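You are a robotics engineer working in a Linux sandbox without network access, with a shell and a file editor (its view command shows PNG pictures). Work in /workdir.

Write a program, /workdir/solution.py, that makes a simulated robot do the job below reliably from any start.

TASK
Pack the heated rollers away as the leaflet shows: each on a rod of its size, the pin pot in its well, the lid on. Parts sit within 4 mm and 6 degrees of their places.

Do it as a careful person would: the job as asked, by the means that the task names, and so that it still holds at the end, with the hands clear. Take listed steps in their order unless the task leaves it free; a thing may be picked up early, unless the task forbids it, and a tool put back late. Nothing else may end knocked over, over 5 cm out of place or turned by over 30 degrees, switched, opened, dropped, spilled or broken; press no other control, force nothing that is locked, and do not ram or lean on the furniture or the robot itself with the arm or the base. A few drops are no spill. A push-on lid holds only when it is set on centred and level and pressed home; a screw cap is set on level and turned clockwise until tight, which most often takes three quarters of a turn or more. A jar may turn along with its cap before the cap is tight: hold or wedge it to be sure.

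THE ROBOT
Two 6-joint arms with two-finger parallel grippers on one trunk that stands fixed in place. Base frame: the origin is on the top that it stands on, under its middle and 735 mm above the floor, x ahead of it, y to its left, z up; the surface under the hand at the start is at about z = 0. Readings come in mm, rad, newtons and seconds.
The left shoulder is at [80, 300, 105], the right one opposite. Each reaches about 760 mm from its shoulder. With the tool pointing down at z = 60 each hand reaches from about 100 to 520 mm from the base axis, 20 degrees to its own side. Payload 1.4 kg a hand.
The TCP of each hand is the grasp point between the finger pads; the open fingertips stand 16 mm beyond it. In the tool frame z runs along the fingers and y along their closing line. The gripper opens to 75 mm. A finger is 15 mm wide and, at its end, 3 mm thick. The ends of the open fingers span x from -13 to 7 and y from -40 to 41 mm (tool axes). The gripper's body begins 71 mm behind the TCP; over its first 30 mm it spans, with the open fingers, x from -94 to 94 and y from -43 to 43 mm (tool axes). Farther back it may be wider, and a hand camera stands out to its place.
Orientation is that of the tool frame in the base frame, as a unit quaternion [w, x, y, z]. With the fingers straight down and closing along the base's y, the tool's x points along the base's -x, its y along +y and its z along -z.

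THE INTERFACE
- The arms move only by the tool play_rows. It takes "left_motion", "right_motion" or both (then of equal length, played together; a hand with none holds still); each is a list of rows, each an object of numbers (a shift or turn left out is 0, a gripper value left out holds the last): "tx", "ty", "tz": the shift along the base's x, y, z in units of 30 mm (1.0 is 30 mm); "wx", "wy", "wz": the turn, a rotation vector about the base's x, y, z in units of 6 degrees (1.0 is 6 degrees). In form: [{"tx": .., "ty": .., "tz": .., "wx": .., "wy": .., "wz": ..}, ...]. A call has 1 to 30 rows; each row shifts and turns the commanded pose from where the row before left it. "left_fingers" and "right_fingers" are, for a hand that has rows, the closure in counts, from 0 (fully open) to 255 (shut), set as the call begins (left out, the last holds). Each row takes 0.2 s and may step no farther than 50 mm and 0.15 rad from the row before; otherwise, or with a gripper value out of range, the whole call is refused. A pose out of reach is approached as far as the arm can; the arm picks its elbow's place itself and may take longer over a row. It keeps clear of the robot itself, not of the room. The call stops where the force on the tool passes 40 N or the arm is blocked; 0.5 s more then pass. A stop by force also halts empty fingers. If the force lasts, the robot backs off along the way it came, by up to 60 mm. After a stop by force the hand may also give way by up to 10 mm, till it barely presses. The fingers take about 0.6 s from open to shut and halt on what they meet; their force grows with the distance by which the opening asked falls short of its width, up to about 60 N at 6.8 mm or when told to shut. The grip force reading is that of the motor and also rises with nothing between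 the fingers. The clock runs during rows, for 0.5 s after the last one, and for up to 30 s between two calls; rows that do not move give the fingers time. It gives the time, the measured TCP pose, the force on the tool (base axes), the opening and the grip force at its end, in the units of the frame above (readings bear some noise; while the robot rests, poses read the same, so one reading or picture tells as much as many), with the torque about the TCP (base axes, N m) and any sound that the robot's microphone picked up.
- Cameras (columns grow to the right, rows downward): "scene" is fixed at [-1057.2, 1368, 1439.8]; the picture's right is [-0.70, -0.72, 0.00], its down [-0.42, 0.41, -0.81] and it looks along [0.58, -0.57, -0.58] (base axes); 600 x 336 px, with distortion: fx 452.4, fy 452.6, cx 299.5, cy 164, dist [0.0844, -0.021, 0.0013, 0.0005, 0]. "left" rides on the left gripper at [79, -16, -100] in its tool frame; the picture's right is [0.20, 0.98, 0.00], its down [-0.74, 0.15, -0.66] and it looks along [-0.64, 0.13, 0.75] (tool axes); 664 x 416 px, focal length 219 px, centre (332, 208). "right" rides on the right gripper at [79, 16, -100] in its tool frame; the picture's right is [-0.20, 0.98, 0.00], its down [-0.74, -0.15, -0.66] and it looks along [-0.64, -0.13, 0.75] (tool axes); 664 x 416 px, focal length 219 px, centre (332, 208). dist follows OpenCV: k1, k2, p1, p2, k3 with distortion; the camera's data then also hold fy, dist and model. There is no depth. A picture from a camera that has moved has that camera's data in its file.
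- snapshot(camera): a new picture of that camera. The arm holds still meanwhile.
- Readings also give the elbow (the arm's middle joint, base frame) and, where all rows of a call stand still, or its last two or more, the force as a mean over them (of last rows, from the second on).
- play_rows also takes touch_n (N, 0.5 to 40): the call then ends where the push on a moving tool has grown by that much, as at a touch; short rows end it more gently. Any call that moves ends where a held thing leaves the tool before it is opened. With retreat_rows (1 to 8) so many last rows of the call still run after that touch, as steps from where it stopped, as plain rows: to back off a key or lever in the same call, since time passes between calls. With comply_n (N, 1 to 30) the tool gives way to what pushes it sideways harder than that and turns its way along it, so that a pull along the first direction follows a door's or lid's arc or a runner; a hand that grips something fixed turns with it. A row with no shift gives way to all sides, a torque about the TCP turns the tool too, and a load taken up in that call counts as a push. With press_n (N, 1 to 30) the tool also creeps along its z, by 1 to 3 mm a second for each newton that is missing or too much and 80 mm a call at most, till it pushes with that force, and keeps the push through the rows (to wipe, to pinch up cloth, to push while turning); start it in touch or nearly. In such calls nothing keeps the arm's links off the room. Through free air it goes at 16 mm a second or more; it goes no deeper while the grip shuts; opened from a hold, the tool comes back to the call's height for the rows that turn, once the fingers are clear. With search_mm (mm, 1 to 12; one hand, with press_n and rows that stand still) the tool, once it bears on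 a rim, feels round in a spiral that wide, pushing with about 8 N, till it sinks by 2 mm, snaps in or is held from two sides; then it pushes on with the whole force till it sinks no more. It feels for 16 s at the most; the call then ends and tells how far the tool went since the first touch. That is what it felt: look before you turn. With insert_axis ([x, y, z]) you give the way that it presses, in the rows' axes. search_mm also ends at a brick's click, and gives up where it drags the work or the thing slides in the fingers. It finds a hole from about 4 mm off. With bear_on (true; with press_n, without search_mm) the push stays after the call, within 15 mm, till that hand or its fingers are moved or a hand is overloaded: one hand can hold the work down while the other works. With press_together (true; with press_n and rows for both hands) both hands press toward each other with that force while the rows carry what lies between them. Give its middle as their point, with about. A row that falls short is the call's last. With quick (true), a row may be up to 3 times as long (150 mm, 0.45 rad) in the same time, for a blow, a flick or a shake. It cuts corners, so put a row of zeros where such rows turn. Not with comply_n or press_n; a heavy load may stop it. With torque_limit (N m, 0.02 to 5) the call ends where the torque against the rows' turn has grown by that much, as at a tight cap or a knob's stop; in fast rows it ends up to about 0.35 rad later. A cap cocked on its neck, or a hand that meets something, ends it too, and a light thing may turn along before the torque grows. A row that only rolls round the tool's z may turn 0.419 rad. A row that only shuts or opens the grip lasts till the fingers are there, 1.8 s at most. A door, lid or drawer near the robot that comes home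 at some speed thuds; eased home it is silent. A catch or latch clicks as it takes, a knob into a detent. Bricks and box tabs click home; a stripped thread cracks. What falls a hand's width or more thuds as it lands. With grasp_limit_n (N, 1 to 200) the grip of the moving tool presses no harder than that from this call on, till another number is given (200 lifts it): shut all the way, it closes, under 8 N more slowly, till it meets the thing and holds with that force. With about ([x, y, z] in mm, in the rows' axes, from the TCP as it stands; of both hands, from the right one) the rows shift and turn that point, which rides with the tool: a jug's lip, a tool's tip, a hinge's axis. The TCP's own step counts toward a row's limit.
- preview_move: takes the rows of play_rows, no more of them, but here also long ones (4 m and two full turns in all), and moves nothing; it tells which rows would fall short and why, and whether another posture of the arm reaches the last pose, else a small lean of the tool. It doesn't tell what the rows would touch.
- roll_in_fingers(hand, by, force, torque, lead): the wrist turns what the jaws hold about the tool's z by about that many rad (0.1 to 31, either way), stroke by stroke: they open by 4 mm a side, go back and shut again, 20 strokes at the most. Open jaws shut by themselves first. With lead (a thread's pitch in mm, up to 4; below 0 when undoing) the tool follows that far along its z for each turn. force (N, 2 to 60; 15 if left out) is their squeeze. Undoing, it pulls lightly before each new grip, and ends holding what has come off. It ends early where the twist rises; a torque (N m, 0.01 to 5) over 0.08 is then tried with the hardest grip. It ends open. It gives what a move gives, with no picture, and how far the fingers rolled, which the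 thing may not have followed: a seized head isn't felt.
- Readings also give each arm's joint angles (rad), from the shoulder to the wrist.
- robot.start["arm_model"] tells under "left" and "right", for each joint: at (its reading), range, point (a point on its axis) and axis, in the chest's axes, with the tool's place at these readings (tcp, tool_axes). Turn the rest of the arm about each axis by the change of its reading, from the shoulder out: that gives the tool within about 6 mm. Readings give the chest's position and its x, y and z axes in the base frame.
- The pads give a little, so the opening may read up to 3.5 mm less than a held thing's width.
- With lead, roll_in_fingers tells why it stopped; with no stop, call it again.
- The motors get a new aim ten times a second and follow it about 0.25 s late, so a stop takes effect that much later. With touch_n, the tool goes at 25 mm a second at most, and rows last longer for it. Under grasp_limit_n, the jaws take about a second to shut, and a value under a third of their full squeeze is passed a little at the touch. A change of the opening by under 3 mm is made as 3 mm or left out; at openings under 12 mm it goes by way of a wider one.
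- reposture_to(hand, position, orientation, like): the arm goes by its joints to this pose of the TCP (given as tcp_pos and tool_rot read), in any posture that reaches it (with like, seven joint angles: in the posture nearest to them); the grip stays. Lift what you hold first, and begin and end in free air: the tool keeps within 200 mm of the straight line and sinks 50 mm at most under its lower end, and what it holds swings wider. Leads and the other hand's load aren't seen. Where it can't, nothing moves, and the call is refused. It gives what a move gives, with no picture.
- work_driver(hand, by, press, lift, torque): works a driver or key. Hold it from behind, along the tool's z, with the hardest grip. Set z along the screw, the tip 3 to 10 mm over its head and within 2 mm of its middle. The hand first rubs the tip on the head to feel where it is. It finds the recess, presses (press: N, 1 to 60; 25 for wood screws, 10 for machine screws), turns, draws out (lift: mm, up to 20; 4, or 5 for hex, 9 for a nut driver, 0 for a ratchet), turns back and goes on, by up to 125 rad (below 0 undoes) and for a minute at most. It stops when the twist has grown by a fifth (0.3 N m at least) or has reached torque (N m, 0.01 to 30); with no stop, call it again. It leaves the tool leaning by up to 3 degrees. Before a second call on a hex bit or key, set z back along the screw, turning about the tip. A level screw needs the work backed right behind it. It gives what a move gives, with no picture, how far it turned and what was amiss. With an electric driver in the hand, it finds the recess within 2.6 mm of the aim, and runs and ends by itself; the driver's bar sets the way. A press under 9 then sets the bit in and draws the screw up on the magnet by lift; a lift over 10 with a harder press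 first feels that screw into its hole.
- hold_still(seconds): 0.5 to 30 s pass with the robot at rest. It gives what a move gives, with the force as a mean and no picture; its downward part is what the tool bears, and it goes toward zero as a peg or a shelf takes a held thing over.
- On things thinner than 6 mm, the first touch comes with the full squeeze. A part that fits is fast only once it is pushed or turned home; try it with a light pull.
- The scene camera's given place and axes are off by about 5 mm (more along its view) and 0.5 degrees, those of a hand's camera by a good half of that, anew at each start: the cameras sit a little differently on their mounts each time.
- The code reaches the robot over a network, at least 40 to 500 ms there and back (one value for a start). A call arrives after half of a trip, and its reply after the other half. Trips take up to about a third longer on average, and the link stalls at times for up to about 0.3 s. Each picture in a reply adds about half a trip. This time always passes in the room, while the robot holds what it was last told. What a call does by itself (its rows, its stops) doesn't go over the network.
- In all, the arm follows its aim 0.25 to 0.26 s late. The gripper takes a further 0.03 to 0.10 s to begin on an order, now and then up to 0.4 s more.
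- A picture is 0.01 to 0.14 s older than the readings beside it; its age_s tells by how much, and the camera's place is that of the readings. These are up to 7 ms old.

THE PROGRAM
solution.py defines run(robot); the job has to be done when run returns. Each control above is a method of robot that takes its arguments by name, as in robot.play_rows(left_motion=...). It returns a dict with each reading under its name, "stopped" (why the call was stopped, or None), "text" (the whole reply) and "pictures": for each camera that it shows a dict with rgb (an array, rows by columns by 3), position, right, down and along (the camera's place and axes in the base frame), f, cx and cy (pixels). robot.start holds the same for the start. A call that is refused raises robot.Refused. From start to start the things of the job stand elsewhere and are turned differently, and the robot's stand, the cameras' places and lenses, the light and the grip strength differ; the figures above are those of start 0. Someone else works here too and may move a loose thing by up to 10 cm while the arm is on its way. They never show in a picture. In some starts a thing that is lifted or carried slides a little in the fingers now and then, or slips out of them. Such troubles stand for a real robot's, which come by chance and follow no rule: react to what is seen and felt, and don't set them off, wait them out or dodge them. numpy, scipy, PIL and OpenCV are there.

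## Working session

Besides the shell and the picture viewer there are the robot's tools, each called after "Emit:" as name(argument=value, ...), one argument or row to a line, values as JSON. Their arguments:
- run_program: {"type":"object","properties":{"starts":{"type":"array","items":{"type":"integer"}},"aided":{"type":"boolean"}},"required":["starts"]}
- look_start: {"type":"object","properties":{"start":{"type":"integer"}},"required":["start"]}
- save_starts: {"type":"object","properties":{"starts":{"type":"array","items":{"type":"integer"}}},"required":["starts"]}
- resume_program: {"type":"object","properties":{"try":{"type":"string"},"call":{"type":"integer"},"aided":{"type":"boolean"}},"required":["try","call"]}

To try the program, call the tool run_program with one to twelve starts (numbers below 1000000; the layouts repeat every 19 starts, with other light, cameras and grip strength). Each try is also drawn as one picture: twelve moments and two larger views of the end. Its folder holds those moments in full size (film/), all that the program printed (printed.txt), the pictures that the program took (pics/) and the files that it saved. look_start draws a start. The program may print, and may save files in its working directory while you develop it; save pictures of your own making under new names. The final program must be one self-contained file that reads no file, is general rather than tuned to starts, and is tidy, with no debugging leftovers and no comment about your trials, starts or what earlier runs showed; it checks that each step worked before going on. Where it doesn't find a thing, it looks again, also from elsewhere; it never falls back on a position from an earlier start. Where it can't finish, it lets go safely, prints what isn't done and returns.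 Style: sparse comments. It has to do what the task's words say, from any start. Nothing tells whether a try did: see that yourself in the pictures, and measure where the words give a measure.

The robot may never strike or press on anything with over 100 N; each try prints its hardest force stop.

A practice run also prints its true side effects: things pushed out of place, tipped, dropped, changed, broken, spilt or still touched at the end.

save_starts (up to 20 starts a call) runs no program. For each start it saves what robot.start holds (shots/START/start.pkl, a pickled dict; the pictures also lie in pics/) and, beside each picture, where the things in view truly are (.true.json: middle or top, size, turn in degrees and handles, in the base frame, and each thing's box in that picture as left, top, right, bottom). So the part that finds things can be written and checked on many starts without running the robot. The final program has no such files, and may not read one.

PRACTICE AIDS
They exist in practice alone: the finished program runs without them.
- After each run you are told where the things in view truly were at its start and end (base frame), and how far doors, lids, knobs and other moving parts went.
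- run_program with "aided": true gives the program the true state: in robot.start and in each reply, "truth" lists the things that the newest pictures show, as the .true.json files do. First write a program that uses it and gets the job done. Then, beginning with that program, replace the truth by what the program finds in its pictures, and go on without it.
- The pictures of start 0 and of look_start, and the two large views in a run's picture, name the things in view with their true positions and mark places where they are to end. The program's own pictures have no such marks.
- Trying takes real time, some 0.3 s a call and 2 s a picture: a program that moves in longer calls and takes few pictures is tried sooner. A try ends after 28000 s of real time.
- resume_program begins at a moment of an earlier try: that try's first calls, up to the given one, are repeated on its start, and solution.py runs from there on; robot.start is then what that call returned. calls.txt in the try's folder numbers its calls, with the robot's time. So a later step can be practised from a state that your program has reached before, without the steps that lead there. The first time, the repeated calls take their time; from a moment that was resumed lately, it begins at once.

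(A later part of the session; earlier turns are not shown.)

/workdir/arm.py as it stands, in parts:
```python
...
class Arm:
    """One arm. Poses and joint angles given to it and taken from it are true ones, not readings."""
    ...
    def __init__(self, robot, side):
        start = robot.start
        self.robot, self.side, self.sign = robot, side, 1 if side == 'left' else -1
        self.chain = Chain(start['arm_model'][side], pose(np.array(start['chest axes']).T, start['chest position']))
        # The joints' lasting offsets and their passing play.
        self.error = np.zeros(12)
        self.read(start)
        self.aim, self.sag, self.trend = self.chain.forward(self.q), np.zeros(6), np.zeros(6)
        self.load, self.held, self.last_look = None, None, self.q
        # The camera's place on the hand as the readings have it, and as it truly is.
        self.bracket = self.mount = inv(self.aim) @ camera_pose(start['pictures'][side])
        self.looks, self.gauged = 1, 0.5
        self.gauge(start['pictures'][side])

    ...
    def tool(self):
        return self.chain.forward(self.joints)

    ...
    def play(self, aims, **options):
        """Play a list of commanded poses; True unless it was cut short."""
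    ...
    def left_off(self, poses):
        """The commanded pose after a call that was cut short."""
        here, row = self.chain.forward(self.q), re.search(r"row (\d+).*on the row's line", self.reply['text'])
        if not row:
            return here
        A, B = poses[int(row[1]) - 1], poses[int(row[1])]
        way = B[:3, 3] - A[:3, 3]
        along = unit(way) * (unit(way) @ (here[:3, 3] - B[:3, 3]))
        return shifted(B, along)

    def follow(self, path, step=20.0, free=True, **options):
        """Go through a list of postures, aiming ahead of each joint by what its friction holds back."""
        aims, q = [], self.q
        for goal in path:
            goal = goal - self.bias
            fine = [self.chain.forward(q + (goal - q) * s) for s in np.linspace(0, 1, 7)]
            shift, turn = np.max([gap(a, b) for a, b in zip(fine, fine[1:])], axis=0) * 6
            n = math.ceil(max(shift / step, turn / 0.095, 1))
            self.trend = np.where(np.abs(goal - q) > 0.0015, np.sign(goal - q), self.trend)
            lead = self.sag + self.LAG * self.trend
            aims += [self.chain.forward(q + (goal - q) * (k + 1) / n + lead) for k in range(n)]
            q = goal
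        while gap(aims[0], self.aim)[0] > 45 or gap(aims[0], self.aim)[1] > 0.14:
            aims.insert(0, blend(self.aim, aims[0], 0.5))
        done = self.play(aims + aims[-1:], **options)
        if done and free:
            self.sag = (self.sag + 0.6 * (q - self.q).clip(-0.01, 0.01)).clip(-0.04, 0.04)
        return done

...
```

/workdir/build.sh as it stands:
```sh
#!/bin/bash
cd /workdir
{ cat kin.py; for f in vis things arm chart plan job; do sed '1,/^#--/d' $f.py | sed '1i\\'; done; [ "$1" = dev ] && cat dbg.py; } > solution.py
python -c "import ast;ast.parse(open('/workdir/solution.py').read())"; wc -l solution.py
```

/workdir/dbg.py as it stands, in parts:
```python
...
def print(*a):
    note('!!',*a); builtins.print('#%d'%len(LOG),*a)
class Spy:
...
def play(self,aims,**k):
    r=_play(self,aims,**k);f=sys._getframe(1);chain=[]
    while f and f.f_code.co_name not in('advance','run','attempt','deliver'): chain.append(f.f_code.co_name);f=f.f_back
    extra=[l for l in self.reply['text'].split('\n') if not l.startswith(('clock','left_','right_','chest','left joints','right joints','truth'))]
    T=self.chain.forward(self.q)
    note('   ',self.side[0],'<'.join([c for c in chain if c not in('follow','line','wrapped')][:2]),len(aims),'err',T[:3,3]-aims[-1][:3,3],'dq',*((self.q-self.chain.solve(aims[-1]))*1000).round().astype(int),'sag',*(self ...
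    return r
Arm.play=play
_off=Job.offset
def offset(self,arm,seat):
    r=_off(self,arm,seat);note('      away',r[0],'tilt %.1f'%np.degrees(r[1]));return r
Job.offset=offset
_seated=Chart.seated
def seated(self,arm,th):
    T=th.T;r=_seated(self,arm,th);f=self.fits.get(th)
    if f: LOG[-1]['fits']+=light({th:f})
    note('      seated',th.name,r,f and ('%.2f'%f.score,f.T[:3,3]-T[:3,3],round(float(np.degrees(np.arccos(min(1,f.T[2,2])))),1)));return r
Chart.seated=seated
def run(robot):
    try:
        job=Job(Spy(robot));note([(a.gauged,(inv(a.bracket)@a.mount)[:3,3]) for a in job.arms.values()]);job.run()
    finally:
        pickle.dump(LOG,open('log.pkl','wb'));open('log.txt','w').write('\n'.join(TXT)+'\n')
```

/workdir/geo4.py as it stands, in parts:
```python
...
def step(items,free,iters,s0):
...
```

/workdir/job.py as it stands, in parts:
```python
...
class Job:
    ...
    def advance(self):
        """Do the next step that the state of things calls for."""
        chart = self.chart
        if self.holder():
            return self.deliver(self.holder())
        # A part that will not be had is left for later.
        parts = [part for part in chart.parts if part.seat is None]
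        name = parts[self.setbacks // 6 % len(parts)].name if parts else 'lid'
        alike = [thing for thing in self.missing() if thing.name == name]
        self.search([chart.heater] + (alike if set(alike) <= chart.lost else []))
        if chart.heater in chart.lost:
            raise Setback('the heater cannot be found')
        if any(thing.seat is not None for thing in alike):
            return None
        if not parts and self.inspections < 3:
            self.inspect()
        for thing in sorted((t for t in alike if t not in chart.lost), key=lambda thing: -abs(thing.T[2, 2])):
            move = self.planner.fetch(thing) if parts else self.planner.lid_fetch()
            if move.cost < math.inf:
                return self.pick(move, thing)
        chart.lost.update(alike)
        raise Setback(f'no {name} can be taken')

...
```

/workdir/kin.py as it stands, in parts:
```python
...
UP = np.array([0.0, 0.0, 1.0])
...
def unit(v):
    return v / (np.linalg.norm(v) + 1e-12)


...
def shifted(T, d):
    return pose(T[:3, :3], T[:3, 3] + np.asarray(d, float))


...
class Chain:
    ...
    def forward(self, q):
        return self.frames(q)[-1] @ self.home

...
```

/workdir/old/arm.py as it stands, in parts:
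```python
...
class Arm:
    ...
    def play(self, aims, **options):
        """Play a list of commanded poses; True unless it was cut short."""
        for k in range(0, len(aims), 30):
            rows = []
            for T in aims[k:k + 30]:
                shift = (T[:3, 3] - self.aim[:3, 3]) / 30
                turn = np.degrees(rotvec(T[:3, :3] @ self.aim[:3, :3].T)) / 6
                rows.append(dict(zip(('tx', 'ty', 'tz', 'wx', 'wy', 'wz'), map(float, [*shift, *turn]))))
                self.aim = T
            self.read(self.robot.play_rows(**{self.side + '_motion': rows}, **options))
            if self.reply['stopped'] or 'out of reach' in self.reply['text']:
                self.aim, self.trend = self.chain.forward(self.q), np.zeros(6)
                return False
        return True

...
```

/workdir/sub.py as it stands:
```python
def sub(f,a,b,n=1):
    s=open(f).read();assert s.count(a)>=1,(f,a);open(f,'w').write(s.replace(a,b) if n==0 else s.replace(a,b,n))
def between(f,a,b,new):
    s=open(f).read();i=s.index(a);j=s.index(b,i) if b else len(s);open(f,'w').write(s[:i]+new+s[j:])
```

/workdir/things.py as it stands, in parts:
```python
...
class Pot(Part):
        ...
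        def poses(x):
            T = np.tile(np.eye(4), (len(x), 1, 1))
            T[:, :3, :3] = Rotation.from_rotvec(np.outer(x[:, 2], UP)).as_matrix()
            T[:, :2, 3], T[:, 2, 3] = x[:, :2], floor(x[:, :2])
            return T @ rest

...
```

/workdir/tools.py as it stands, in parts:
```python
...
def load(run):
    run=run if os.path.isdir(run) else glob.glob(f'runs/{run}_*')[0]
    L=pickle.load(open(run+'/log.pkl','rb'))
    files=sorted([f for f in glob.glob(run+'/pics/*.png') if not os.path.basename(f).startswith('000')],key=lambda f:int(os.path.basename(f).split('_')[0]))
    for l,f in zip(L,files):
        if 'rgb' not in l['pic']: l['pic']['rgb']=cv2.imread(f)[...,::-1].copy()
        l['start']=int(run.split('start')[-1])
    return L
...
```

```bash
cd /workdir && python rep.py 017 | cut -c1-700; grep "^    r" runs/017_start41/log.txt | sed 's/err \[[^]]*\]//; s/F \[.*\] w/w/' | cut -c1-110 | awk 'NR%3==0 || /stopped/' | head -90
```

```text
runs/017_start28 looks 92 maxF 7 touch ['lower<cover', 'lower<lay_off'] []
    moved: | large #18..23 [ 4.  8. 13.]
runs/017_start41 looks 149 maxF 7 touch ['lower<cover', 'lower<insert', 'lower<lay_off'] [('withdraw<pick', 'stopped in row 5 (left hand): the held thing left the tool; the commanded po'), ('withdraw<pick', 'stopped in row 5 (left hand): the held thing left the tool; the commanded po')]
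    moved: | heater lid #128..129 [3. 2. 0.] | heater lid #132..133 [-2. 10.  0.]
    r travel<look_from 23  dq -1 -10 15 -2 -8 -8 sag 3 2 -4 -1 -5 4 w 75.1 0.1 t 26.8
    r travel<pick 13  dq -3 0 -1 13 8 8 sag -2 3 -3 -1 -2 -3 w 52.9 0.0 t 36.6
    r reach<pick 2  dq 0 7 -4 12 -7 10 sag 0 -4 2 -4 2 1 w 52.9 0.1 t 40.4
    r grip<pick 8  dq -1 3 -7 9 -9 -10 sag 4 -4 2 -1 3 3 w 36.3 25.7 t 47.4
    r centre<insert 5  dq -1 7 -9 16 4 3 sag 0 -5 1 -4 -5 3 w 36.3 26.0 t 55.3
    r grip<release 3  dq 0 4 -10 11 -5 1 sag 2 -4 4 -5 1 6 w 48.1 0.0 t 63.6
    r travel<pick 18  dq 2 1 1 4 -8 13 sag 0 -4 5 -5 -3 6 w 53.3 0.1 t 73.8
    r reach<pick 9  dq 3 7 -7 9 5 -2 sag -1 -9 3 -3 1 -1 w 53.3 0.1 t 80.0
    r grip<pick 8  dq 0 6 -6 8 -11 -6 sag 0 -9 7 -4 2 -4 w 36.3 21.6 t 85.6
    r reach<set_down 5  dq -1 -3 -7 24 3 5 sag 2 -4 6 -7 3 2 w 36.3 20.7 t 100.0
    r lower<lay_off 8  dq -1 -6 -13 -7 7 -10 sag 1 0 2 -12 0 7 w 36.3 20.7 t 105.4 stopped in row 8 (right han
    r withdraw<release 7  dq 3 3 -14 -7 3 -5 sag 1 0 2 -12 0 7 w 48.5 0.1 t 111.1
    r travel<pick 15  dq 10 -1 -44 27 9 -2 sag -5 -5 14 -13 -12 6 w 48.5 0.1 t 219.0
    r reach<pick 2  dq 7 -5 -31 20 -8 -9 sag -10 -3 32 -19 -2 9 w 48.5 0.1 t 222.7
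    r reach<pick 2  dq 4 -6 -34 16 -7 -10 sag -6 5 28 -12 0 14 w 48.5 0.0 t 227.8
    r travel<insert 26  dq -7 26 -93 43 4 -17 sag -9 0 36 -17 -6 18 w 30.7 20.6 t 239.1
    r centre<insert 2  dq -9 23 -66 33 -9 -36 sag 5 -18 40 -24 6 29 w 30.7 21.2 t 244.1
    r centre<insert 2  dq -11 27 -77 43 -5 -26 sag 6 -21 40 -25 2 31 w 30.7 20.7 t 248.5
    r centre<insert 5  dq -8 14 -66 25 2 -26 sag 6 -21 40 -31 2 35 w 30.7 20.8 t 255.7
    r centre<insert 2  dq -11 15 -67 22 -14 -38 sag 7 -14 40 -27 5 29 w 30.7 20.6 t 260.1
    r insert 12  dq -9 16 -68 34 -8 -25 sag 7 -17 40 -26 5 28 w 30.7 20.5 t 266.7
    r centre<insert 2  dq -11 16 -54 12 -14 -25 sag 7 -17 40 -22 5 31 w 30.7 20.8 t 271.5
    r centre<insert 2  dq -10 16 -72 26 7 -41 sag 10 -12 40 -22 6 35 w 30.7 20.1 t 276.0
    r withdraw<insert 3  dq -11 7 -54 13 -13 -22 sag 9 -18 40 -30 8 29 w 30.7 20.7 t 282.5
    r centre<insert 2  dq -8 20 -67 41 4 -38 sag 10 -16 40 -29 2 35 w 30.7 20.6 t 287.0
    r centre<insert 2  dq -12 6 -48 9 -14 -40 sag 9 -13 40 -23 7 30 w 30.7 20.6 t 291.5
    r grip<release 3  dq -11 0 -27 12 -1 -37 sag 9 -11 40 -21 5 29 w 42.5 0.1 t 299.6
    r travel<pick 23  dq 4 0 -37 -2 1 -33 sag 7 -8 40 -21 5 30 w 42.5 0.0 t 311.1
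    r grip<pick 8  dq 5 -4 -32 16 13 -19 sag -1 1 29 -8 -7 30 w 25.2 21.4 t 318.4
    r centre<insert 5  dq -8 21 -63 33 -10 -26 sag 2 -5 35 -12 0 31 w 24.8 25.9 t 328.1
    r centre<insert 2  dq -6 17 -51 7 -9 -36 sag 4 -17 40 -21 -2 26 w 24.8 26.3 t 333.5
    r insert 10  dq -7 13 -47 28 -7 -23 sag 4 -20 40 -26 0 25 w 24.8 26.0 t 340.8
    r centre<insert 2  dq -8 15 -64 34 -14 -22 sag 6 -18 40 -26 1 27 w 24.8 26.2 t 345.7
    r centre<insert 2  dq -9 23 -59 27 -11 -19 sag 5 -24 40 -29 2 30 w 24.8 26.3 t 351.0
    r withdraw<insert 3  dq -7 19 -68 17 6 -22 sag 7 -19 40 -20 0 33 w 24.8 26.2 t 358.6
    r centre<insert 2  dq -10 16 -68 35 0 -40 sag 6 -13 40 -19 -3 30 w 24.8 25.8 t 363.4
    r centre<insert 2  dq -9 16 -53 12 -13 -27 sag 8 -21 40 -23 5 30 w 24.8 26.7 t 368.7
    r centre<insert 3  dq -6 17 -58 29 4 -25 sag 6 -13 40 -19 6 35 w 24.8 26.1 t 375.9
    r centre<insert 2  dq -9 7 -51 14 -10 -44 sag 9 -9 38 -15 3 33 w 24.8 26.3 t 381.2
    r grip<release 3  dq -9 5 -33 17 6 -40 sag 7 -10 40 -20 1 33 w 35.9 0.1 t 389.9
    r travel<pick 18  dq -4 10 -34 15 -1 -8 sag 6 -7 38 -14 4 30 w 41.1 0.0 t 399.8
    r reach<pick 2  dq -20 5 -29 2 -23 -38 sag 11 -8 30 -6 9 29 w 41.1 0.0 t 403.4
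    r reach<pick 2  dq -24 4 -32 28 -19 -45 sag 15 -6 30 -16 10 29 w 41.1 0.0 t 408.1
    r travel<set_down 28  dq -34 -30 -31 12 -40 -68 sag 20 -7 32 -16 9 33 w 24.4 26.1 t 420.6
    r reach<set_down 2  dq -32 -32 -29 24 -40 -68 sag 30 11 29 -26 27 40 w 24.4 26.0 t 424.9
    r grip<release 3  dq -33 -34 -26 28 -16 -80 sag 30 23 27 -22 28 40 w 36.3 0.1 t 431.4
```

```bash
cd /workdir && sed -n '/^#12[5-9] /,/^#137 /p' runs/017_start41/log.txt | sed 's/dq.*F \[/F [/' | cut -c1-190;  awk '/^#/{print $2}' runs/017_start41/log.txt | uniq -c | tr '\n' ' '
```

```text
#125 insert l  hea 0.76/139 [276.4 138.4   0.8] tru[276. 131.  48.] 
      seated pin pot True ('0.53', array([-0.8, -0.2,  0.4]), 0.5)
    l grip<inspect 3 err [-4.4 -1.7  5.1] F [ 0.9  0.1 -2.3] w 75.1 0.1 t 535.2
    l travel<inspect 7 err [-3.2 -1.5  4.4] F [-1.3  1.3 -1.9] w 75.1 0.2 t 537.3
#126 inspect l  hea 0.84/243 [276.6 137.8   0.8] tru[276. 131.  48.] 
      seated large roller True ('0.78', array([ 0.7, -0.1,  0.2]), 0.8)
      seated medium roller True ('0.74', array([ 1. , -1.3, -1.1]), 0.6)
      seated medium roller True ('0.83', array([-0.5, -0.4,  1.8]), 1.3)
      seated small roller True ('0.76', array([0.2, 0.6, 1.4]), 1.3)
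      seated small roller True ('0.73', array([ 1.7, -0.1, -1.1]), 0.8)
      seated pin pot True ('0.63', array([ 0. , -0.2,  0.1]), 0.7)
    l grip<pick 3 err [-4.  -0.8  3.9] F [-0.6  1.6 -1.1] w 44.0 0.2 t 540.0
    l travel<pick 20 err [-6.6 -2.8  5.4] F [-1.  -1.5 -0.4] w 44.0 0.0 t 544.8
#127 pick l  lid 0.64/113 [267.7 444.7   0.3] tru[276. 436.  53.] 
    l reach<pick 2 err [-5.8 -3.9  4.7] F [2.9 2.3 1.1] w 44.0 0.0 t 546.0
    l reach<pick 2 err [-4.4 -1.8  3.8] F [-1.9 -0.5 -2.2] w 44.0 0.1 t 547.0
    l reach<pick 2 err [-4.6 -2.4  4.7] F [-2.3 -0.8 -1.5] w 44.0 0.1 t 548.0
#128 pick l  lid 0.60/105 [267.7 444.5   0.3] tru[276. 436.  53.] 
    l reach<pick 9 err [-7.5 -1.3  6.9] F [ 0.1 -0.7  1.6] w 44.0 0.1 t 550.7
    l grip<pick 8 err [-7.2 -2.   6.3] F [-2.6 -1.7  0.3] w 15.9 42.4 t 553.7
    l withdraw<pick 5 err [-4.5 -0.3  5.8] F [-1.1 -1.  -0.8] w 0.0 0.0 t 555.3 stopped in row 5 (left hand): the held thing left the tool; the commanded pose is now the measured one
    l pause<expect 5 err [-0.7  0.  -0. ] F [-0.7 -0.5  0.3] w 0.0 0.0 t 556.9
!! Setback: the lid has slipped out of the fingers.
    l travel<look_from 9 err [ 0.7  1.1 -0.9] F [-0.2  1.2 -1.9] w 0.0 0.1 t 559.4
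#129 attempt l  
    l grip<inspect 3 err [ 0.6  0.5 -0.4] F [1.5 1.1 0.1] w 75.1 0.1 t 561.5
    l travel<inspect 12 err [-1.1  2.8  0.9] F [-1.5  1.5 -1.6] w 75.1 0.1 t 564.6
#130 inspect l  hea 0.84/245 [276.  137.6   0.7] tru[276. 131.  48.] 
      seated large roller True ('0.77', array([ 0.5, -0. ,  0.5]), 0.9)
      seated medium roller True ('0.73', array([ 0.5, -1. , -0.7]), 0.1)
      seated medium roller True ('0.83', array([-0.6, -0.2,  2. ]), 1.3)
      seated small roller True ('0.78', array([-0.1,  0.6,  1.7]), 1.3)
      seated small roller True ('0.72', array([ 1.7, -0.4, -0.9]), 0.5)
      seated pin pot True ('0.63', array([-0.6, -0.1,  0.6]), 0.7)
    l grip<pick 3 err [-0.9  2.2  0.5] F [ 1.5 -0.5  1.2] w 44.0 0.1 t 567.3
    l travel<pick 20 err [-1.6 -2.4 -0.7] F [-0.9 -0.9 -0.9] w 44.0 0.0 t 572.0
#131 pick l  lid 0.64/113 [270.3 448.2   0.1] tru[279. 438.  53.] 
    l reach<pick 2 err [-1.8 -1.8 -1.1] F [2.1 1.4 0.7] w 44.0 0.0 t 573.3
    l reach<pick 2 err [ 0.4  0.6 -0.9] F [-1.  -1.6 -1.3] w 44.0 0.0 t 574.3
#132 pick l  lid 0.61/107 [269.9 448.1   0.1] tru[279. 438.  53.] 
    l reach<pick 9 err [-1.7 -0.9 -0.3] F [0.6 1.5 1.5] w 44.0 0.1 t 577.0
    l reach<pick 2 err [ 1.6  0.3 -0.6] F [2.2 1.1 0.7] w 44.0 0.1 t 578.0
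    l grip<pick 8 err [ 0.5  0.1 -0.9] F [2.7 1.  2.6] w 15.9 44.3 t 581.2
    l withdraw<pick 5 err [ 0.5  0.6 -0.1] F [-1.4 -1.1 -0.3] w 0.0 38.9 t 582.9 stopped in row 5 (left hand): the held thing left the tool; the commanded pose is now the measured one
    l pause<expect 5 err [-0.2 -0.3  0.1] F [ 0.  -0.1  0.3] w 0.0 38.9 t 584.5
!! Setback: the lid has slipped out of the fingers.
    l travel<look_from 10 err [ 0.7  2.1 -1.9] F [-0.4  0.9 -0.8] w 0.0 39.1 t 587.2
#133 attempt l  
    l grip<inspect 3 err [ 0.2  1.3 -1. ] F [-1.4 -0.7 -2.1] w 74.4 0.1 t 589.3
    l travel<inspect 12 err [-2.2  1.5 -0.7] F [-0.7  0.8 -1.6] w 74.4 0.0 t 592.4
#134 inspect l  hea 0.84/242 [276.3 137.4   0.7] tru[276. 131.  48.] 
      seated large roller True ('0.76', array([0.3, 0.5, 1.3]), 1.1)
      seated medium roller True ('0.72', array([ 0.6, -1.1, -0.8]), 0.2)
      seated medium roller True ('0.81', array([-0.5, -0.3,  1.8]), 1.4)
      seated small roller True ('0.78', array([0. , 0.7, 1.5]), 1.3)
      seated small roller True ('0.73', array([ 1.7, -0.1, -1. ]), 0.7)
      seated pin pot True ('0.64', array([-0.3, -0.3,  0.3]), 0.4)
    l grip<pick 3 err [-1.9  1.2 -0.6] F [ 1.  -0.2  0.7] w 44.4 0.2 t 595.0
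    l travel<pick 20 err [-2.5 -2.   2. ] F [-0.4 -0.3  1.6] w 44.4 0.0 t 599.7
#135 pick l  lid 0.65/115 [267.5 457.5   0.1] tru[277. 448.  53.] 
    l reach<pick 3 err [-3.5  0.1 -0. ] F [2.  1.6 0.7] w 44.4 0.0 t 601.2
#136 pick l  lid 0.61/107 [267.3 457.3   0.1] tru[277. 448.  53.] 
    l reach<pick 9 err [-3.1 -0.2  0.8] F [0.3 0.8 1.2] w 44.4 0.0 t 603.9
    l grip<pick 8 err [-2.6  0.3  0.3] F [-1.6 -1.2  0.1] w 15.9 42.8 t 606.9
    l withdraw<pick 5 err [-1.2  0.9 -1.1] F [-1.9 -1.9 -3.4] w 15.9 41.9 t 608.5
#137 pick l  lid 0.64/81 [267.2 456.5  35.8] tru[276. 447.  89.] inhand [ 16.7  -0.4 104.7] [-9.6  0.2] 
      5 attempt       3 pick       1 insert       1 centre       2 insert       3 pick       2 set_down       1 lay_off       3 pick       1 insert       3 centre       2 insert       3 pick       1 insert       4 centre       2 insert       3 pick       1 insert       6 centre       1 insert       6 centre       1 insert       6 centre       1 insert       6 centre       2 insert       3 pick       1 insert       6 centre       1 insert       6 centre       1 insert       6 centre       1 insert       4 centre       2 insert       3 pick       2 set_down       1 lay_off       3 pick       1 insert       2 centre       2 insert       3 pick       1 insert       5 centre       2 insert       1 inspect       2 pick       1 attempt       1 inspect       2 pick       1 attempt       1 inspect       3 pick      10 look       1 cover 
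```

```bash
cd /workdir && grep "^    r" runs/017_start41/log.txt | sed 's/F \[.*\] w/w/' | cut -c1-140 | sed -n '26,42p'; echo; grep "^    l" runs/017_start41/log.txt | sed 's/F \[.*\] w/w/' | cut -c1-140 | awk '/travel|stopped|withdraw/' | head -32;echo; grep "^    r" runs/017_start28/log.txt | sed 's/F \[.*\] w/w/' | cut -c1-140 | awk '/travel|stopped/' | head -32
```

```text
    r reach<pick 2 err [-1.9  0.4  0.3] dq 2 5 -7 13 -12 -6 sag -3 -8 2 -5 3 -2 w 53.3 0.1 t 82.4
    r grip<pick 8 err [-1.2  0.9 -0.3] dq 0 6 -6 8 -11 -6 sag 0 -9 7 -4 2 -4 w 36.3 21.6 t 85.6
    r withdraw<pick 5 err [-0.9  2.3 -3.5] dq 4 7 3 -12 -10 -7 sag 0 -9 7 -4 2 -4 w 36.3 21.2 t 87.2
    r travel<set_down 36 err [-0.  -2.1 -1.1] dq -1 0 -11 30 7 5 sag -1 -6 3 -1 0 -4 w 36.3 21.0 t 97.6
    r reach<set_down 5 err [-0.4 -1.6 -0.2] dq -1 -3 -7 24 3 5 sag 2 -4 6 -7 3 2 w 36.3 20.7 t 100.0
    r reach<set_down 2 err [-1.6 -2.1 -2. ] dq -3 -2 -3 24 -11 -16 sag 3 -2 5 -11 6 5 w 36.3 21.3 t 101.0
    r lay_off<set_down 4 err [-1.4 -2.1 -0.1] dq -4 -5 -3 22 -10 3 sag 1 -2 6 -13 2 5 w 36.3 21.3 t 103.0
    r lower<lay_off 8 err [5.5 2.6 9.8] dq -1 -6 -13 -7 7 -10 sag 1 0 2 -12 0 7 w 36.3 20.7 t 105.4 stopped in row 8 (right hand): the force
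    r lower<lay_off 8 err [ 5.9  5.3 13.9] dq -1 -8 -17 -17 -2 2 sag 1 0 2 -12 0 7 w 36.3 20.8 t 107.7
    r grip<release 3 err [ 4.4  3.9 11.3] dq -1 -8 -13 -11 -2 -2 sag 1 0 2 -12 0 7 w 48.5 0.1 t 109.1
    r withdraw<release 7 err [2.7 3.7 5.9] dq 3 3 -14 -7 3 -5 sag 1 0 2 -12 0 7 w 48.5 0.1 t 111.1
    r travel<rest 44 err [ 6.1  2.6 10.3] dq 30 8 -47 16 9 4 sag 1 1 8 -7 -6 12 w 48.5 0.0 t 122.0
    r grip<pick 3 err [ 5.8  2.5 10.3] dq 29 7 -47 16 9 3 sag -5 -5 14 -13 -12 6 w 48.5 0.1 t 215.3
    r travel<pick 15 err [ 5.1  2.6 12.2] dq 10 -1 -44 27 9 -2 sag -5 -5 14 -13 -12 6 w 48.5 0.1 t 219.0
    r reach<pick 3 err [ 4.4  4.  12.2] dq 11 -3 -43 31 -3 -21 sag -10 -4 20 -15 -6 10 w 48.5 0.0 t 220.7
    r reach<pick 2 err [ 5.3  2.3 11.3] dq 12 0 -44 30 10 -19 sag -12 -2 26 -19 -7 10 w 48.5 0.1 t 221.7
    r reach<pick 2 err [3.7 4.  9.6] dq 7 -5 -31 20 -8 -9 sag -10 -3 32 -19 -2 9 w 48.5 0.1 t 222.7

    l travel<look_from 12 err [ 1.1 -1.2  0.2] dq -5 -3 2 -9 -9 2 sag 0 -1 0 -2 3 3 w 75.1 0.0 t 9.4
    l travel<look_from 7 err [-1.2  3.7 -0.1] dq -3 -3 2 10 5 -12 sag 2 4 -3 -1 0 7 w 75.1 0.0 t 13.7
    l travel<look_from 19 err [ 0.7  1.8 -0.2] dq -2 0 1 -6 2 -11 sag 1 1 -1 -1 4 3 w 75.1 0.1 t 19.5
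    l travel<rest 4 err [-1.7 -2.8 -0.9] dq 1 -1 3 10 -8 3 sag 4 3 -3 -2 7 1 w 75.1 0.1 t 21.5
    l travel<pick 27 err [-4.   0.4  1.8] dq 6 -8 2 12 8 16 sag 3 4 -1 -1 1 6 w 52.9 0.0 t 129.5
    l withdraw<pick 5 err [-0.7 -0.5 -2.2] dq 5 1 7 -7 10 11 sag -3 0 -2 -2 3 1 w 36.3 21.1 t 140.9
    l travel<insert 18 err [-0.9 -3.1 -0.2] dq 2 6 -3 -5 -12 -5 sag -2 2 -3 -3 2 1 w 36.3 20.7 t 145.8
    l lower<insert 13 err [-5.4 -1.4  2.6] dq 9 -4 -8 17 -14 12 sag -5 -3 5 -7 2 -7 w 36.3 21.1 t 158.3 stopped in row 13 (left hand): the f
    l withdraw<release 7 err [-5.  -2.8  1.4] dq 12 -1 -4 6 -12 10 sag -5 -3 5 -7 2 -7 w 48.1 0.0 t 162.7
    l travel<pick 12 err [-4.6 -1.8  4.2] dq 7 -7 -5 8 -6 17 sag -8 -3 7 -12 1 -13 w 48.1 0.1 t 169.5
    l withdraw<pick 5 err [-6.6 -3.2 -0.5] dq 8 2 -2 4 -20 3 sag -7 -1 12 -19 8 -9 w 30.7 20.6 t 183.2
    l travel<insert 13 err [-6.1  0.2  2.1] dq 11 7 -21 38 2 20 sag -6 0 8 -16 9 -12 w 30.7 20.9 t 187.1
    l lower<insert 13 err [-5.3 -1.5  5.5] dq 9 -10 -14 29 -11 -1 sag -5 0 14 -25 12 -6 w 30.7 25.5 t 202.2 stopped in row 13 (left hand): t
    l withdraw<release 7 err [-3.3 -1.7  4.8] dq 9 -3 -17 21 -4 5 sag -5 0 14 -25 12 -6 w 41.4 0.1 t 206.7
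    l travel<rest 21 err [-2.1 -1.3  4.9] dq -8 0 -21 23 -19 -27 sag -5 4 18 -29 14 0 w 41.4 0.0 t 214.1
    l travel<pick 35 err [-7.9  0.3  6.2] dq 10 -2 -25 41 -15 -6 sag 1 3 22 -31 11 6 w 41.4 0.0 t 455.8
    l withdraw<pick 5 err [-5.5 -3.2  1.6] dq 6 5 -16 15 -18 11 sag -9 3 18 -27 7 -1 w 25.2 26.3 t 468.1
    l travel<insert 22 err [-3. -2.  5.] dq 8 1 -21 23 -7 6 sag -9 0 19 -26 7 0 w 25.2 25.8 t 473.6
    l withdraw<release 7 err [-6.3 -3.9  4.9] dq 16 -13 -10 21 -13 10 sag -7 8 13 -28 14 1 w 36.3 0.0 t 487.8
    l travel<pick 24 err [-7.4 -3.3  8.1] dq 11 -10 -12 12 -12 -6 sag -11 9 13 -30 8 1 w 56.2 0.1 t 497.7
    l withdraw<pick 5 err [-6.  -3.3  7.8] dq 8 -2 -26 22 -19 -10 sag -12 4 20 -31 9 3 w 39.2 15.9 t 509.7
    l travel<insert 26 err [-3.9 -1.5  5.9] dq 5 -10 -16 25 -8 3 sag -11 1 26 -31 8 1 w 39.2 16.5 t 516.0
    l withdraw<release 7 err [-4.3 -1.8  4.7] dq 10 -11 -12 26 -1 7 sag -5 14 12 -37 8 -1 w 51.1 0.0 t 533.2
    l travel<inspect 7 err [-3.2 -1.5  4.4] dq 9 -7 -12 13 -4 12 sag -6 14 14 -36 10 2 w 75.1 0.2 t 537.3
    l travel<pick 20 err [-6.6 -2.8  5.4] dq -15 -18 -5 27 -23 -34 sag -9 8 15 -30 13 0 w 44.0 0.0 t 544.8
    l withdraw<pick 5 err [-4.5 -0.3  5.8] dq -17 -23 0 11 -17 -18 sag 13 22 -1 -20 19 22 w 0.0 0.0 t 555.3 stopped in row 5 (left hand): th
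    l travel<look_from 9 err [ 0.7  1.1 -0.9] dq 2 -1 4 -7 11 16 sag 13 22 -1 -20 19 22 w 0.0 0.1 t 559.4
    l travel<inspect 12 err [-1.1  2.8  0.9] dq -7 -5 1 9 1 5 sag 7 16 -1 -14 13 16 w 75.1 0.1 t 564.6
    l travel<pick 20 err [-1.6 -2.4 -0.7] dq 3 -2 4 6 -3 -7 sag 5 10 1 -8 11 10 w 44.0 0.0 t 572.0
    l withdraw<pick 5 err [ 0.5  0.6 -0.1] dq -3 -3 4 -8 -5 -7 sag 0 2 -6 1 1 2 w 0.0 38.9 t 582.9 stopped in row 5 (left hand): the held th
    l travel<look_from 10 err [ 0.7  2.1 -1.9] dq -5 0 8 -11 7 10 sag 0 2 -6 1 1 2 w 0.0 39.1 t 587.2
    l travel<inspect 12 err [-2.2  1.5 -0.7] dq 0 -6 9 3 0 5 sag 1 3 -5 1 3 2 w 74.4 0.0 t 592.4

    r travel<rest 11 err [ 1.8 -0.9  1.9] dq -2 3 -9 -1 -3 4 sag 1 -4 2 2 -1 -1 w 75.1 0.1 t 6.5
    r travel<look_from 23 err [-2.  -1.4 -2.3] dq 2 -6 14 -2 -2 -4 sag 3 -1 4 -4 -6 4 w 75.1 0.0 t 26.6
    r travel<look_from 12 err [2.2 0.3 0.5] dq -6 4 -5 -4 -5 1 sag -2 1 -2 2 0 -2 w 75.1 0.0 t 30.6
    r travel<pick 12 err [-2.1  1.1 -0.6] dq 4 5 -5 12 -3 -3 sag 4 0 0 -3 -3 4 w 53.1 0.1 t 36.5
    r travel<insert 22 err [2.1 2.1 2.2] dq -3 3 -10 -3 5 9 sag -3 0 -3 -1 -4 -2 w 36.8 20.0 t 53.7
    r travel<pick 21 err [-1.7 -2.1  1.7] dq -10 -8 -4 13 -8 4 sag 0 -1 3 -4 -1 0 w 52.8 0.1 t 83.8
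    r travel<set_down 36 err [ 0.  -2.4 -0.7] dq 2 -1 -5 -3 22 21 sag 0 3 -4 1 2 -1 w 36.2 21.4 t 105.9
    r lower<lay_off 8 err [ 2.   1.7 10.8] dq 1 -15 -29 43 -20 -2 sag -1 -5 2 1 -5 -4 w 36.2 21.5 t 112.7 stopped in row 5 (right hand): the
    r lower<lay_off 6 err [ 2.6  0.7 10.6] dq -4 -3 -34 42 -24 10 sag -1 -5 2 1 -5 -4 w 36.2 20.7 t 113.8 stopped in row 3 (right hand): the
    r travel<pick 12 err [-1.9 -0.6 -2.4] dq -15 1 7 2 -22 -24 sag 3 -9 2 -4 -6 2 w 53.4 0.1 t 123.5
    r travel<insert 25 err [-1.4  0.2 -3.5] dq 1 -9 26 -22 -7 -7 sag 9 0 -5 3 0 7 w 36.0 21.2 t 142.8
    r travel<pick 19 err [-2.4  0.  -2.9] dq 1 -4 15 -7 -5 -7 sag 4 4 -14 11 5 7 w 48.1 0.1 t 164.0
    r travel<insert 17 err [-1.7  3.1 -2.5] dq 5 -10 22 -29 -10 -7 sag -1 5 -10 5 -3 2 w 30.4 21.4 t 180.1
    r travel<pick 22 err [-2.7 -2.2 -1.1] dq -5 -4 8 2 5 4 sag -4 4 -16 11 -5 -4 w 47.3 0.2 t 199.8
    r travel<insert 40 err [0.  1.4 0.3] dq -4 -11 15 -21 -15 -13 sag 5 0 -10 10 4 0 w 30.4 25.6 t 220.7
    r travel<pick 21 err [-3.   0.1 -1.1] dq 3 -7 11 0 7 14 sag 2 3 -15 12 2 2 w 42.3 0.0 t 249.7
    r travel<insert 17 err [ 1.7  0.9 -3.1] dq 0 -3 17 -22 7 10 sag -4 -1 -7 10 3 0 w 25.2 21.5 t 266.3
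    r travel<pick 31 err [-0.9 -0.9 -2.6] dq 4 10 -3 0 14 -8 sag 1 6 -21 14 4 2 w 41.2 0.1 t 292.0
    r travel<set_down 36 err [-2.6 -0.2 -3.7] dq 0 -1 6 3 -17 -18 sag -1 -3 -9 15 -1 -1 w 24.6 21.1 t 314.0
    r lower<lay_off 8 err [ 0.7 -0.3  5.3] dq -6 -16 -14 23 -3 6 sag -1 -9 -10 11 1 1 w 24.6 21.2 t 322.0 stopped in row 5 (right hand): the
    r lower<lay_off 6 err [ 2.1 -1.8  7.3] dq 2 -8 -15 18 24 -7 sag -1 -9 -10 11 1 1 w 24.6 21.2 t 323.6 stopped in row 5 (right hand): the 
    r lower<lay_off 6 err [2.  0.9 7.2] dq 11 -6 -15 15 28 17 sag -1 -9 -10 11 1 1 w 24.6 21.0 t 325.1 stopped in row 4 (right hand): the fo
    r travel<pick 15 err [1.8 0.1 0.2] dq -3 -6 7 -15 4 20 sag 1 -3 -10 12 2 1 w 40.6 0.0 t 335.4
    r travel<insert 17 err [ 0.1  2.3 -0.6] dq 0 -8 16 -22 -7 -2 sag 6 5 -4 6 7 -1 w 24.9 25.2 t 351.5
    r travel<pick 21 err [-0.5 -0.7  1.5] dq -2 -5 -1 4 3 13 sag 1 2 -4 4 -4 -4 w 55.7 0.0 t 373.0
    r travel<insert 20 err [2.4 2.5 2.2] dq 0 3 -11 -5 5 16 sag 1 1 1 1 -5 -10 w 39.4 15.3 t 389.3
    r travel<rest 31 err [2.5 0.  0.6] dq 2 -9 6 -16 -6 -2 sag 2 1 0 4 -2 0 w 51.3 0.0 t 411.4
```

```bash
cd /workdir && cat > e_.py <<'E'
from sub import *
sub('arm.py','''        A, B = poses[int(row[1]) - 1], poses[int(row[1])]
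        way = B[:3, 3] - A[:3, 3]
        along = unit(way) * (unit(way) @ (here[:3, 3] - B[:3, 3]))
        return shifted(B, along)
''','''        end = poses[int(row[1])]
        steps = np.diff([T[:3, 3] for T in poses[:int(row[1]) + 1]], axis=0)
        way = next((unit(step) for step in steps[::-1] if step.any()), UP)
        return shifted(end, way * (way @ (here[:3, 3] - end[:3, 3])))
''')
sub('arm.py',"lead = self.sag + self.LAG * self.trend","lead = self.LAG * self.trend")
sub('arm.py',"            self.sag = (self.sag + 0.6 * (q - self.q).clip(-0.01, 0.01)).clip(-0.04, 0.04)\n","            # What the arm falls short by in free air is added to the next move.\n            self.aim = self.chain.forward(q + lead - 0.6 * (q - self.q).clip(-0.015, 0.015))\n")
sub('arm.py',"self.aim, self.sag, self.trend = self.chain.forward(self.q), np.zeros(6), np.zeros(6)","self.aim, self.trend = self.chain.forward(self.q), np.zeros(6)")
sub('dbg.py',",'sag',*(self.sag*1000).round().astype(int)","")
sub('job.py',"if not parts and self.inspections < 3:","if not parts and self.inspections < 3 and chart.lid not in chart.lost and chart.lid.T[2, 3] < 5:")
sub('dbg.py',"Arm.play=play\n","""Arm.play=play
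DROPS=[]
def dropping(self,aims,**k):
    f=sys._getframe(1);chain=[]
    while f: chain.append(f.f_code.co_name);f=f.f_back
    for d in DROPS:
        if self.load and self.load.name==d[0] and all(c in chain for c in d[1].split()) and 'grip' not in chain and d[2]>0:
            d[2]-=1
            if d[2]==0:
                play(self,aims[:max(1,int(len(aims)*d[3]))],**k);w=self.width
                print('DROP',d,self.load.name,(self.tool@self.held)[:3,3])
                play(self,[self.aim]*5,**{self.side+'_fingers':int(255*(1-(w+14)/75))})
                play(self,[self.aim]*5,**{self.side+'_fingers':255})
                self.reply=dict(self.reply,stopped='fake slip');return False
    return play(self,aims,**k)
Arm.play=dropping
""")
sub('dbg.py',"('follow','line','wrapped')","('follow','line','dropping')")
sub('dbg.py',"        job=Job(Spy(robot));","        DROPS.extend(PLANS(robot.start));job=Job(Spy(robot));")
sub('dbg.py',"def run(robot):","def PLANS(start):\n    return []\ndef run(robot):")
E
python e_.py; ./build.sh dev; sed -n '/def follow/,/return done/p' arm.py
```

```text
1930 solution.py
    def follow(self, path, step=20.0, free=True, **options):
        """Go through a list of postures, aiming ahead of each joint by what its friction holds back."""
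        aims, q = [], self.q
        for goal in path:
            goal = goal - self.bias
            fine = [self.chain.forward(q + (goal - q) * s) for s in np.linspace(0, 1, 7)]
            shift, turn = np.max([gap(a, b) for a, b in zip(fine, fine[1:])], axis=0) * 6
            n = math.ceil(max(shift / step, turn / 0.095, 1))
            self.trend = np.where(np.abs(goal - q) > 0.0015, np.sign(goal - q), self.trend)
            lead = self.LAG * self.trend
            aims += [self.chain.forward(q + (goal - q) * (k + 1) / n + lead) for k in range(n)]
            q = goal
        while gap(aims[0], self.aim)[0] > 45 or gap(aims[0], self.aim)[1] > 0.14:
            aims.insert(0, blend(self.aim, aims[0], 0.5))
        done = self.play(aims + aims[-1:], **options)
        if done and free:
            # What the arm falls short by in free air is added to the next move.
            self.aim = self.chain.forward(q + lead - 0.6 * (q - self.q).clip(-0.015, 0.015))
        return done
```

Emit:
run_program(
  starts=[41,19,20,21,23,24],
  aided=true,
)

```text
start 41: the program ran to its end; ended at 507 s after 277 calls; force stops 0; side effects: none; picture: runs/018_start41/film.png
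truly, at the start (base frame, mm): roller heater middle [276.0, 131.0, 48.0], turned 58.0 degrees; large hair roller middle [358.0, -94.0, 35.0], turned -90.0 degrees; large hair roller middle [226.0, -218.0, 22.0], turned -168.0 degrees; medium hair roller middle [356.0, -230.0, 35.0], turned -90.0 degrees; medium hair roller middle [284.0, -94.0, 35.0], turned -90.0 degrees; small hair roller middle [362.0, -162.0, 35.0], turned -90.0 degrees; small hair roller middle [214.0, -110.0, 17.0], turned -10.0 degrees; hair pin pot middle [294.0, -190.0, 31.0], turned -90.0 degrees; roller heater lid middle [276.0, 436.0, 53.0], turned 63.0 degrees; roller leaflet middle [560.0, 214.0, 133.0], turned -85.0 degrees; roller tray middle [288.0, -160.0, 8.0], turned -90.0 degrees
truly, at the end (base frame, mm): roller heater middle [276.0, 131.0, 48.0], turned 58.0 degrees; large hair roller middle [259.0, 45.0, 75.0], turned -81.0 degrees; large hair roller middle [206.0, 78.0, 75.0], turned 148.0 degrees; medium hair roller middle [289.0, 92.0, 75.0], turned -27.0 degrees; medium hair roller middle [237.0, 127.0, 75.0], turned -89.0 degrees; small hair roller middle [316.0, 137.0, 75.0], turned -48.0 degrees; small hair roller middle [264.0, 171.0, 75.0], turned 88.0 degrees; hair pin pot middle [320.0, 199.0, 71.0], turned -29.0 degrees; roller heater lid middle [276.0, 130.0, 89.0], turned -122.0 degrees; roller tray middle [292.0, -161.0, 8.0], turned -90.0 degrees; roller leaflet middle [560.0, 214.0, 133.0], turned -85.0 degrees; folded shorts middle [94.0, -745.0, 24.0], turned -89.0 degrees; folded shorts middle [86.0, -748.0, 8.0], turned -91.0 degrees; pink pyjama shorts middle [472.0, -759.0, 34.0], its own corners (two of the hem, then the upper outer ends) [[426.0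, -749.0, 1.0], [435.0, -878.0, 1.0], [539.0, -877.0, 6.0], [565.0, -729.0, 2.0]], the middle of its top edge [492.0, -835.0, 1.0], 18% lying open
#57 Setback: the small roller cannot be seen where expected.
#88 The rollers and the pin pot are packed and the lid is on.

start 19: the program ran to its end; ended at 652 s after 342 calls; force stops 0; side effects: none; picture: runs/018_start19/film.png
truly, at the start (base frame, mm): roller heater middle [342.0, 173.0, 48.0], turned -99.0 degrees; large hair roller middle [399.0, -100.0, 35.0], turned -91.0 degrees; large hair roller middle [265.0, -222.0, 22.0], turned -169.0 degrees; medium hair roller middle [395.0, -236.0, 35.0], turned -91.0 degrees; medium hair roller middle [325.0, -99.0, 35.0], turned -91.0 degrees; small hair roller middle [402.0, -168.0, 35.0], turned -91.0 degrees; small hair roller middle [254.0, -114.0, 17.0], turned -11.0 degrees; hair pin pot middle [333.0, -195.0, 31.0], turned -91.0 degrees; roller heater lid middle [365.0, 472.0, 53.0], turned -45.0 degrees; roller tray middle [328.0, -165.0, 8.0], turned -91.0 degrees; roller leaflet middle [582.0, 61.0, 133.0], turned -88.0 degrees
truly, at the end (base frame, mm): roller heater middle [342.0, 174.0, 48.0], turned -99.0 degrees; large hair roller middle [385.0, 249.0, 75.0], turned -57.0 degrees; large hair roller middle [324.0, 260.0, 75.0], turned -157.0 degrees; medium hair roller middle [315.0, 203.0, 75.0], turned 38.0 degrees; medium hair roller middle [377.0, 194.0, 75.0], turned -38.0 degrees; small hair roller middle [369.0, 142.0, 75.0], turned -10.0 degrees; small hair roller middle [307.0, 152.0, 75.0], turned 84.0 degrees; hair pin pot middle [330.0, 94.0, 71.0], turned -62.0 degrees; roller heater lid middle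 [341.0, 173.0, 89.0], turned -99.0 degrees; roller tray middle [328.0, -165.0, 8.0], turned -91.0 degrees; folded shorts middle [144.0, -745.0, 24.0], turned -89.0 degrees; folded shorts middle [136.0, -748.0, 8.0], turned -91.0 degrees
#50 Setback: the right arm does not reach that far.
#68 Setback: the small roller cannot be seen where expected.
#104 The rollers and the pin pot are packed and the lid is on.

start 20: the program ran to its end; ended at 533 s after 288 calls; force stops 0; side effects: none; picture: runs/018_start20/film.png
truly, at the start (base frame, mm): roller heater middle [306.0, 139.0, 48.0], turned 171.0 degrees; large hair roller middle [401.0, -93.0, 35.0], turned -85.0 degrees; large hair roller middle [281.0, -228.0, 22.0], turned -163.0 degrees; medium hair roller middle [412.0, -228.0, 35.0], turned -85.0 degrees; medium hair roller middle [327.0, -99.0, 35.0], turned -85.0 degrees; small hair roller middle [411.0, -160.0, 35.0], turned -85.0 degrees; small hair roller middle [259.0, -122.0, 17.0], turned -5.0 degrees; hair pin pot middle [346.0, -194.0, 31.0], turned -85.0 degrees; roller heater lid middle [257.0, 466.0, 53.0], turned 57.0 degrees; roller tray middle [337.0, -165.0, 8.0], turned -85.0 degrees; roller leaflet middle [577.0, 198.0, 133.0], turned -93.0 degrees
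truly, at the end (base frame, mm): roller heater middle [306.0, 139.0, 48.0], turned 171.0 degrees; large hair roller middle [392.0, 157.0, 75.0], turned -68.0 degrees; large hair roller middle [382.0, 95.0, 75.0], turned 140.0 degrees; medium hair roller middle [325.0, 105.0, 75.0], turned -32.0 degrees; medium hair roller middle [336.0, 166.0, 75.0], turned -53.0 degrees; small hair roller middle [274.0, 112.0, 75.0], turned -38.0 degrees; small hair roller middle [283.0, 174.0, 75.0], turned 111.0 degrees; hair pin pot middle [225.0, 152.0, 71.0], turned -47.0 degrees; roller heater lid middle [306.0, 139.0, 89.0], turned -9.0 degrees; roller tray middle [338.0, -165.0, 8.0], turned -85.0 degrees; folded shorts middle [144.0, -745.0, 24.0], turned -89.0 degrees; folded shorts middle [136.0, -748.0, 8.0], turned -91.0 degrees; roller leaflet middle [577.0, 198.0, 133.0], turned -93.0 degrees
#92 The rollers and the pin pot are packed and the lid is on.

start 21: the program ran to its end; ended at 533 s after 307 calls; force stops 0; side effects: none; picture: runs/018_start21/film.png
truly, at the start (base frame, mm): roller heater middle [350.0, 156.0, 48.0], turned 173.0 degrees; large hair roller middle [408.0, -44.0, 35.0], turned -90.0 degrees; large hair roller middle [276.0, -168.0, 22.0], turned -168.0 degrees; medium hair roller middle [406.0, -180.0, 35.0], turned -90.0 degrees; medium hair roller middle [334.0, -44.0, 35.0], turned -90.0 degrees; small hair roller middle [412.0, -112.0, 35.0], turned -90.0 degrees; small hair roller middle [264.0, -60.0, 17.0], turned -10.0 degrees; hair pin pot middle [344.0, -140.0, 31.0], turned -90.0 degrees; roller heater lid middle [333.0, 452.0, 53.0], turned 27.0 degrees; roller leaflet middle [608.0, 263.0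, 133.0], turned -93.0 degrees; roller tray middle [338.0, -110.0, 8.0], turned -90.0 degrees; pink pyjama shorts middle [522.0, -709.0, 34.0], its own corners (two of the hem, then the upper outer ends) [[476.0, -699.0, 1.0], [485.0, -828.0, 1.0], [589.0, -827.0, 6.0], [615.0, -679.0, 2.0]], the middle of its top edge [542.0, -785.0, 1.0], 18% lying open
truly, at the end (base frame, mm): roller heater middle [350.0, 156.0, 48.0], turned 173.0 degrees; large hair roller middle [436.0, 176.0, 75.0], turned -58.0 degrees; large hair roller middle [427.0, 114.0, 75.0], turned -127.0 degrees; medium hair roller middle [371.0, 121.0, 75.0], turned -34.0 degrees; medium hair roller middle [378.0, 183.0, 75.0], turned -67.0 degrees; small hair roller middle [319.0, 128.0, 75.0], turned -48.0 degrees; small hair roller middle [327.0, 190.0, 75.0], turned 83.0 degrees; hair pin pot middle [270.0, 165.0, 71.0], turned -70.0 degrees; roller heater lid middle [350.0, 156.0, 89.0], turned -7.0 degrees; folded shorts middle [144.0, -695.0, 24.0], turned -89.0 degrees; folded shorts middle [136.0, -698.0, 8.0], turned -91.0 degrees; roller tray middle [338.0, -110.0, 8.0], turned -90.0 degrees; roller leaflet middle [608.0, 263.0, 133.0], turned -93.0 degrees; pink pyjama shorts middle [522.0, -709.0, 34.0], its own corners (two of the hem, then the upper outer ends) [[476.0, -699.0, 1.0], [485.0, -828.0, 1.0], [589.0, -827.0, 6.0], [615.0, -679.0, 2.0]], the middle of its top edge [542.0, -785.0, 1.0], 18% lying open
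#104 The rollers and the pin pot are packed and the lid is on.

start 23: the program ran to its end; ended at 528 s after 300 calls; force stops 0; side effects: none; picture: runs/018_start23/film.png
truly, at the start (base frame, mm): roller heater middle [296.0, 73.0, 48.0], turned 176.0 degrees; large hair roller middle [408.0, -94.0, 35.0], turned -90.0 degrees; large hair roller middle [276.0, -218.0, 22.0], turned -168.0 degrees; medium hair roller middle [406.0, -230.0, 35.0], turned -90.0 degrees; medium hair roller middle [334.0, -94.0, 35.0], turned -90.0 degrees; small hair roller middle [412.0, -162.0, 35.0], turned -90.0 degrees; small hair roller middle [264.0, -110.0, 17.0], turned -10.0 degrees; hair pin pot middle [344.0, -190.0, 31.0], turned -90.0 degrees; roller heater lid middle [251.0, 468.0, 53.0], turned -154.0 degrees; roller tray middle [338.0, -160.0, 8.0], turned -90.0 degrees; roller leaflet middle [622.0, 88.0, 133.0], turned -89.0 degrees
truly, at the end (base frame, mm): roller heater middle [296.0, 73.0, 48.0], turned 176.0 degrees; large hair roller middle [376.0, 35.0, 75.0], turned -97.0 degrees; large hair roller middle [379.0, 98.0, 75.0], turned -106.0 degrees; medium hair roller middle [323.0, 101.0, 75.0], turned -30.0 degrees; medium hair roller middle [318.0, 39.0, 75.0], turned -53.0 degrees; small hair roller middle [267.0, 43.0, 75.0], turned -35.0 degrees; small hair roller middle [271.0, 106.0, 75.0], turned 86.0 degrees; hair pin pot middle [215.0, 78.0, 71.0], turned -57.0 degrees; roller heater lid middle [296.0, 73.0, 89.0], turned 176.0 degrees; roller tray middle [338.0, -160.0, 8.0], turned -90.0 degrees; folded shorts middle [144.0, -745.0, 24.0], turned -89.0 degrees; folded shorts middle [136.0, -748.0, 8.0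], turned -91.0 degrees
#85 Setback: the lid has slipped out of the fingers.
#98 The rollers and the pin pot are packed and the lid is on.

start 24: the program ran to its end; ended at 622 s after 317 calls; force stops 0; side effects: none; picture: runs/018_start24/film.png
truly, at the start (base frame, mm): roller heater middle [362.0, 173.0, 48.0], turned 58.0 degrees; large hair roller middle [410.0, -98.0, 35.0], turned -90.0 degrees; large hair roller middle [277.0, -221.0, 22.0], turned -168.0 degrees; medium hair roller middle [407.0, -234.0, 35.0], turned -90.0 degrees; medium hair roller middle [336.0, -97.0, 35.0], turned -90.0 degrees; small hair roller middle [413.0, -166.0, 35.0], turned -90.0 degrees; small hair roller middle [266.0, -113.0, 17.0], turned -10.0 degrees; hair pin pot middle [345.0, -193.0, 31.0], turned -90.0 degrees; roller heater lid middle [218.0, 462.0, 53.0], turned -5.0 degrees; roller tray middle [339.0, -163.0, 8.0], turned -90.0 degrees; roller leaflet middle [622.0, 152.0, 133.0], turned -89.0 degrees
truly, at the end (base frame, mm): roller heater middle [362.0, 173.0, 48.0], turned 58.0 degrees; large hair roller middle [293.0, 119.0, 75.0], turned -45.0 degrees; large hair roller middle [346.0, 87.0, 75.0], turned -151.0 degrees; medium hair roller middle [323.0, 168.0, 75.0], turned -41.0 degrees; medium hair roller middle [376.0, 136.0, 75.0], turned -70.0 degrees; small hair roller middle [403.0, 179.0, 75.0], turned -62.0 degrees; small hair roller middle [350.0, 213.0, 75.0], turned -106.0 degrees; hair pin pot middle [405.0, 242.0, 71.0], turned -41.0 degrees; roller heater lid middle [362.0, 173.0, 89.0], turned 58.0 degrees; roller tray middle [339.0, -163.0, 8.0], turned -90.0 degrees; folded shorts middle [144.0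, -745.0, 24.0], turned -89.0 degrees; folded shorts middle [136.0, -748.0, 8.0], turned -91.0 degrees; roller leaflet middle [622.0, 152.0, 133.0], turned -89.0 degrees
#92 Setback: the lid has slipped out of the fingers.
#105 The rollers and the pin pot are packed and the lid is on.
```

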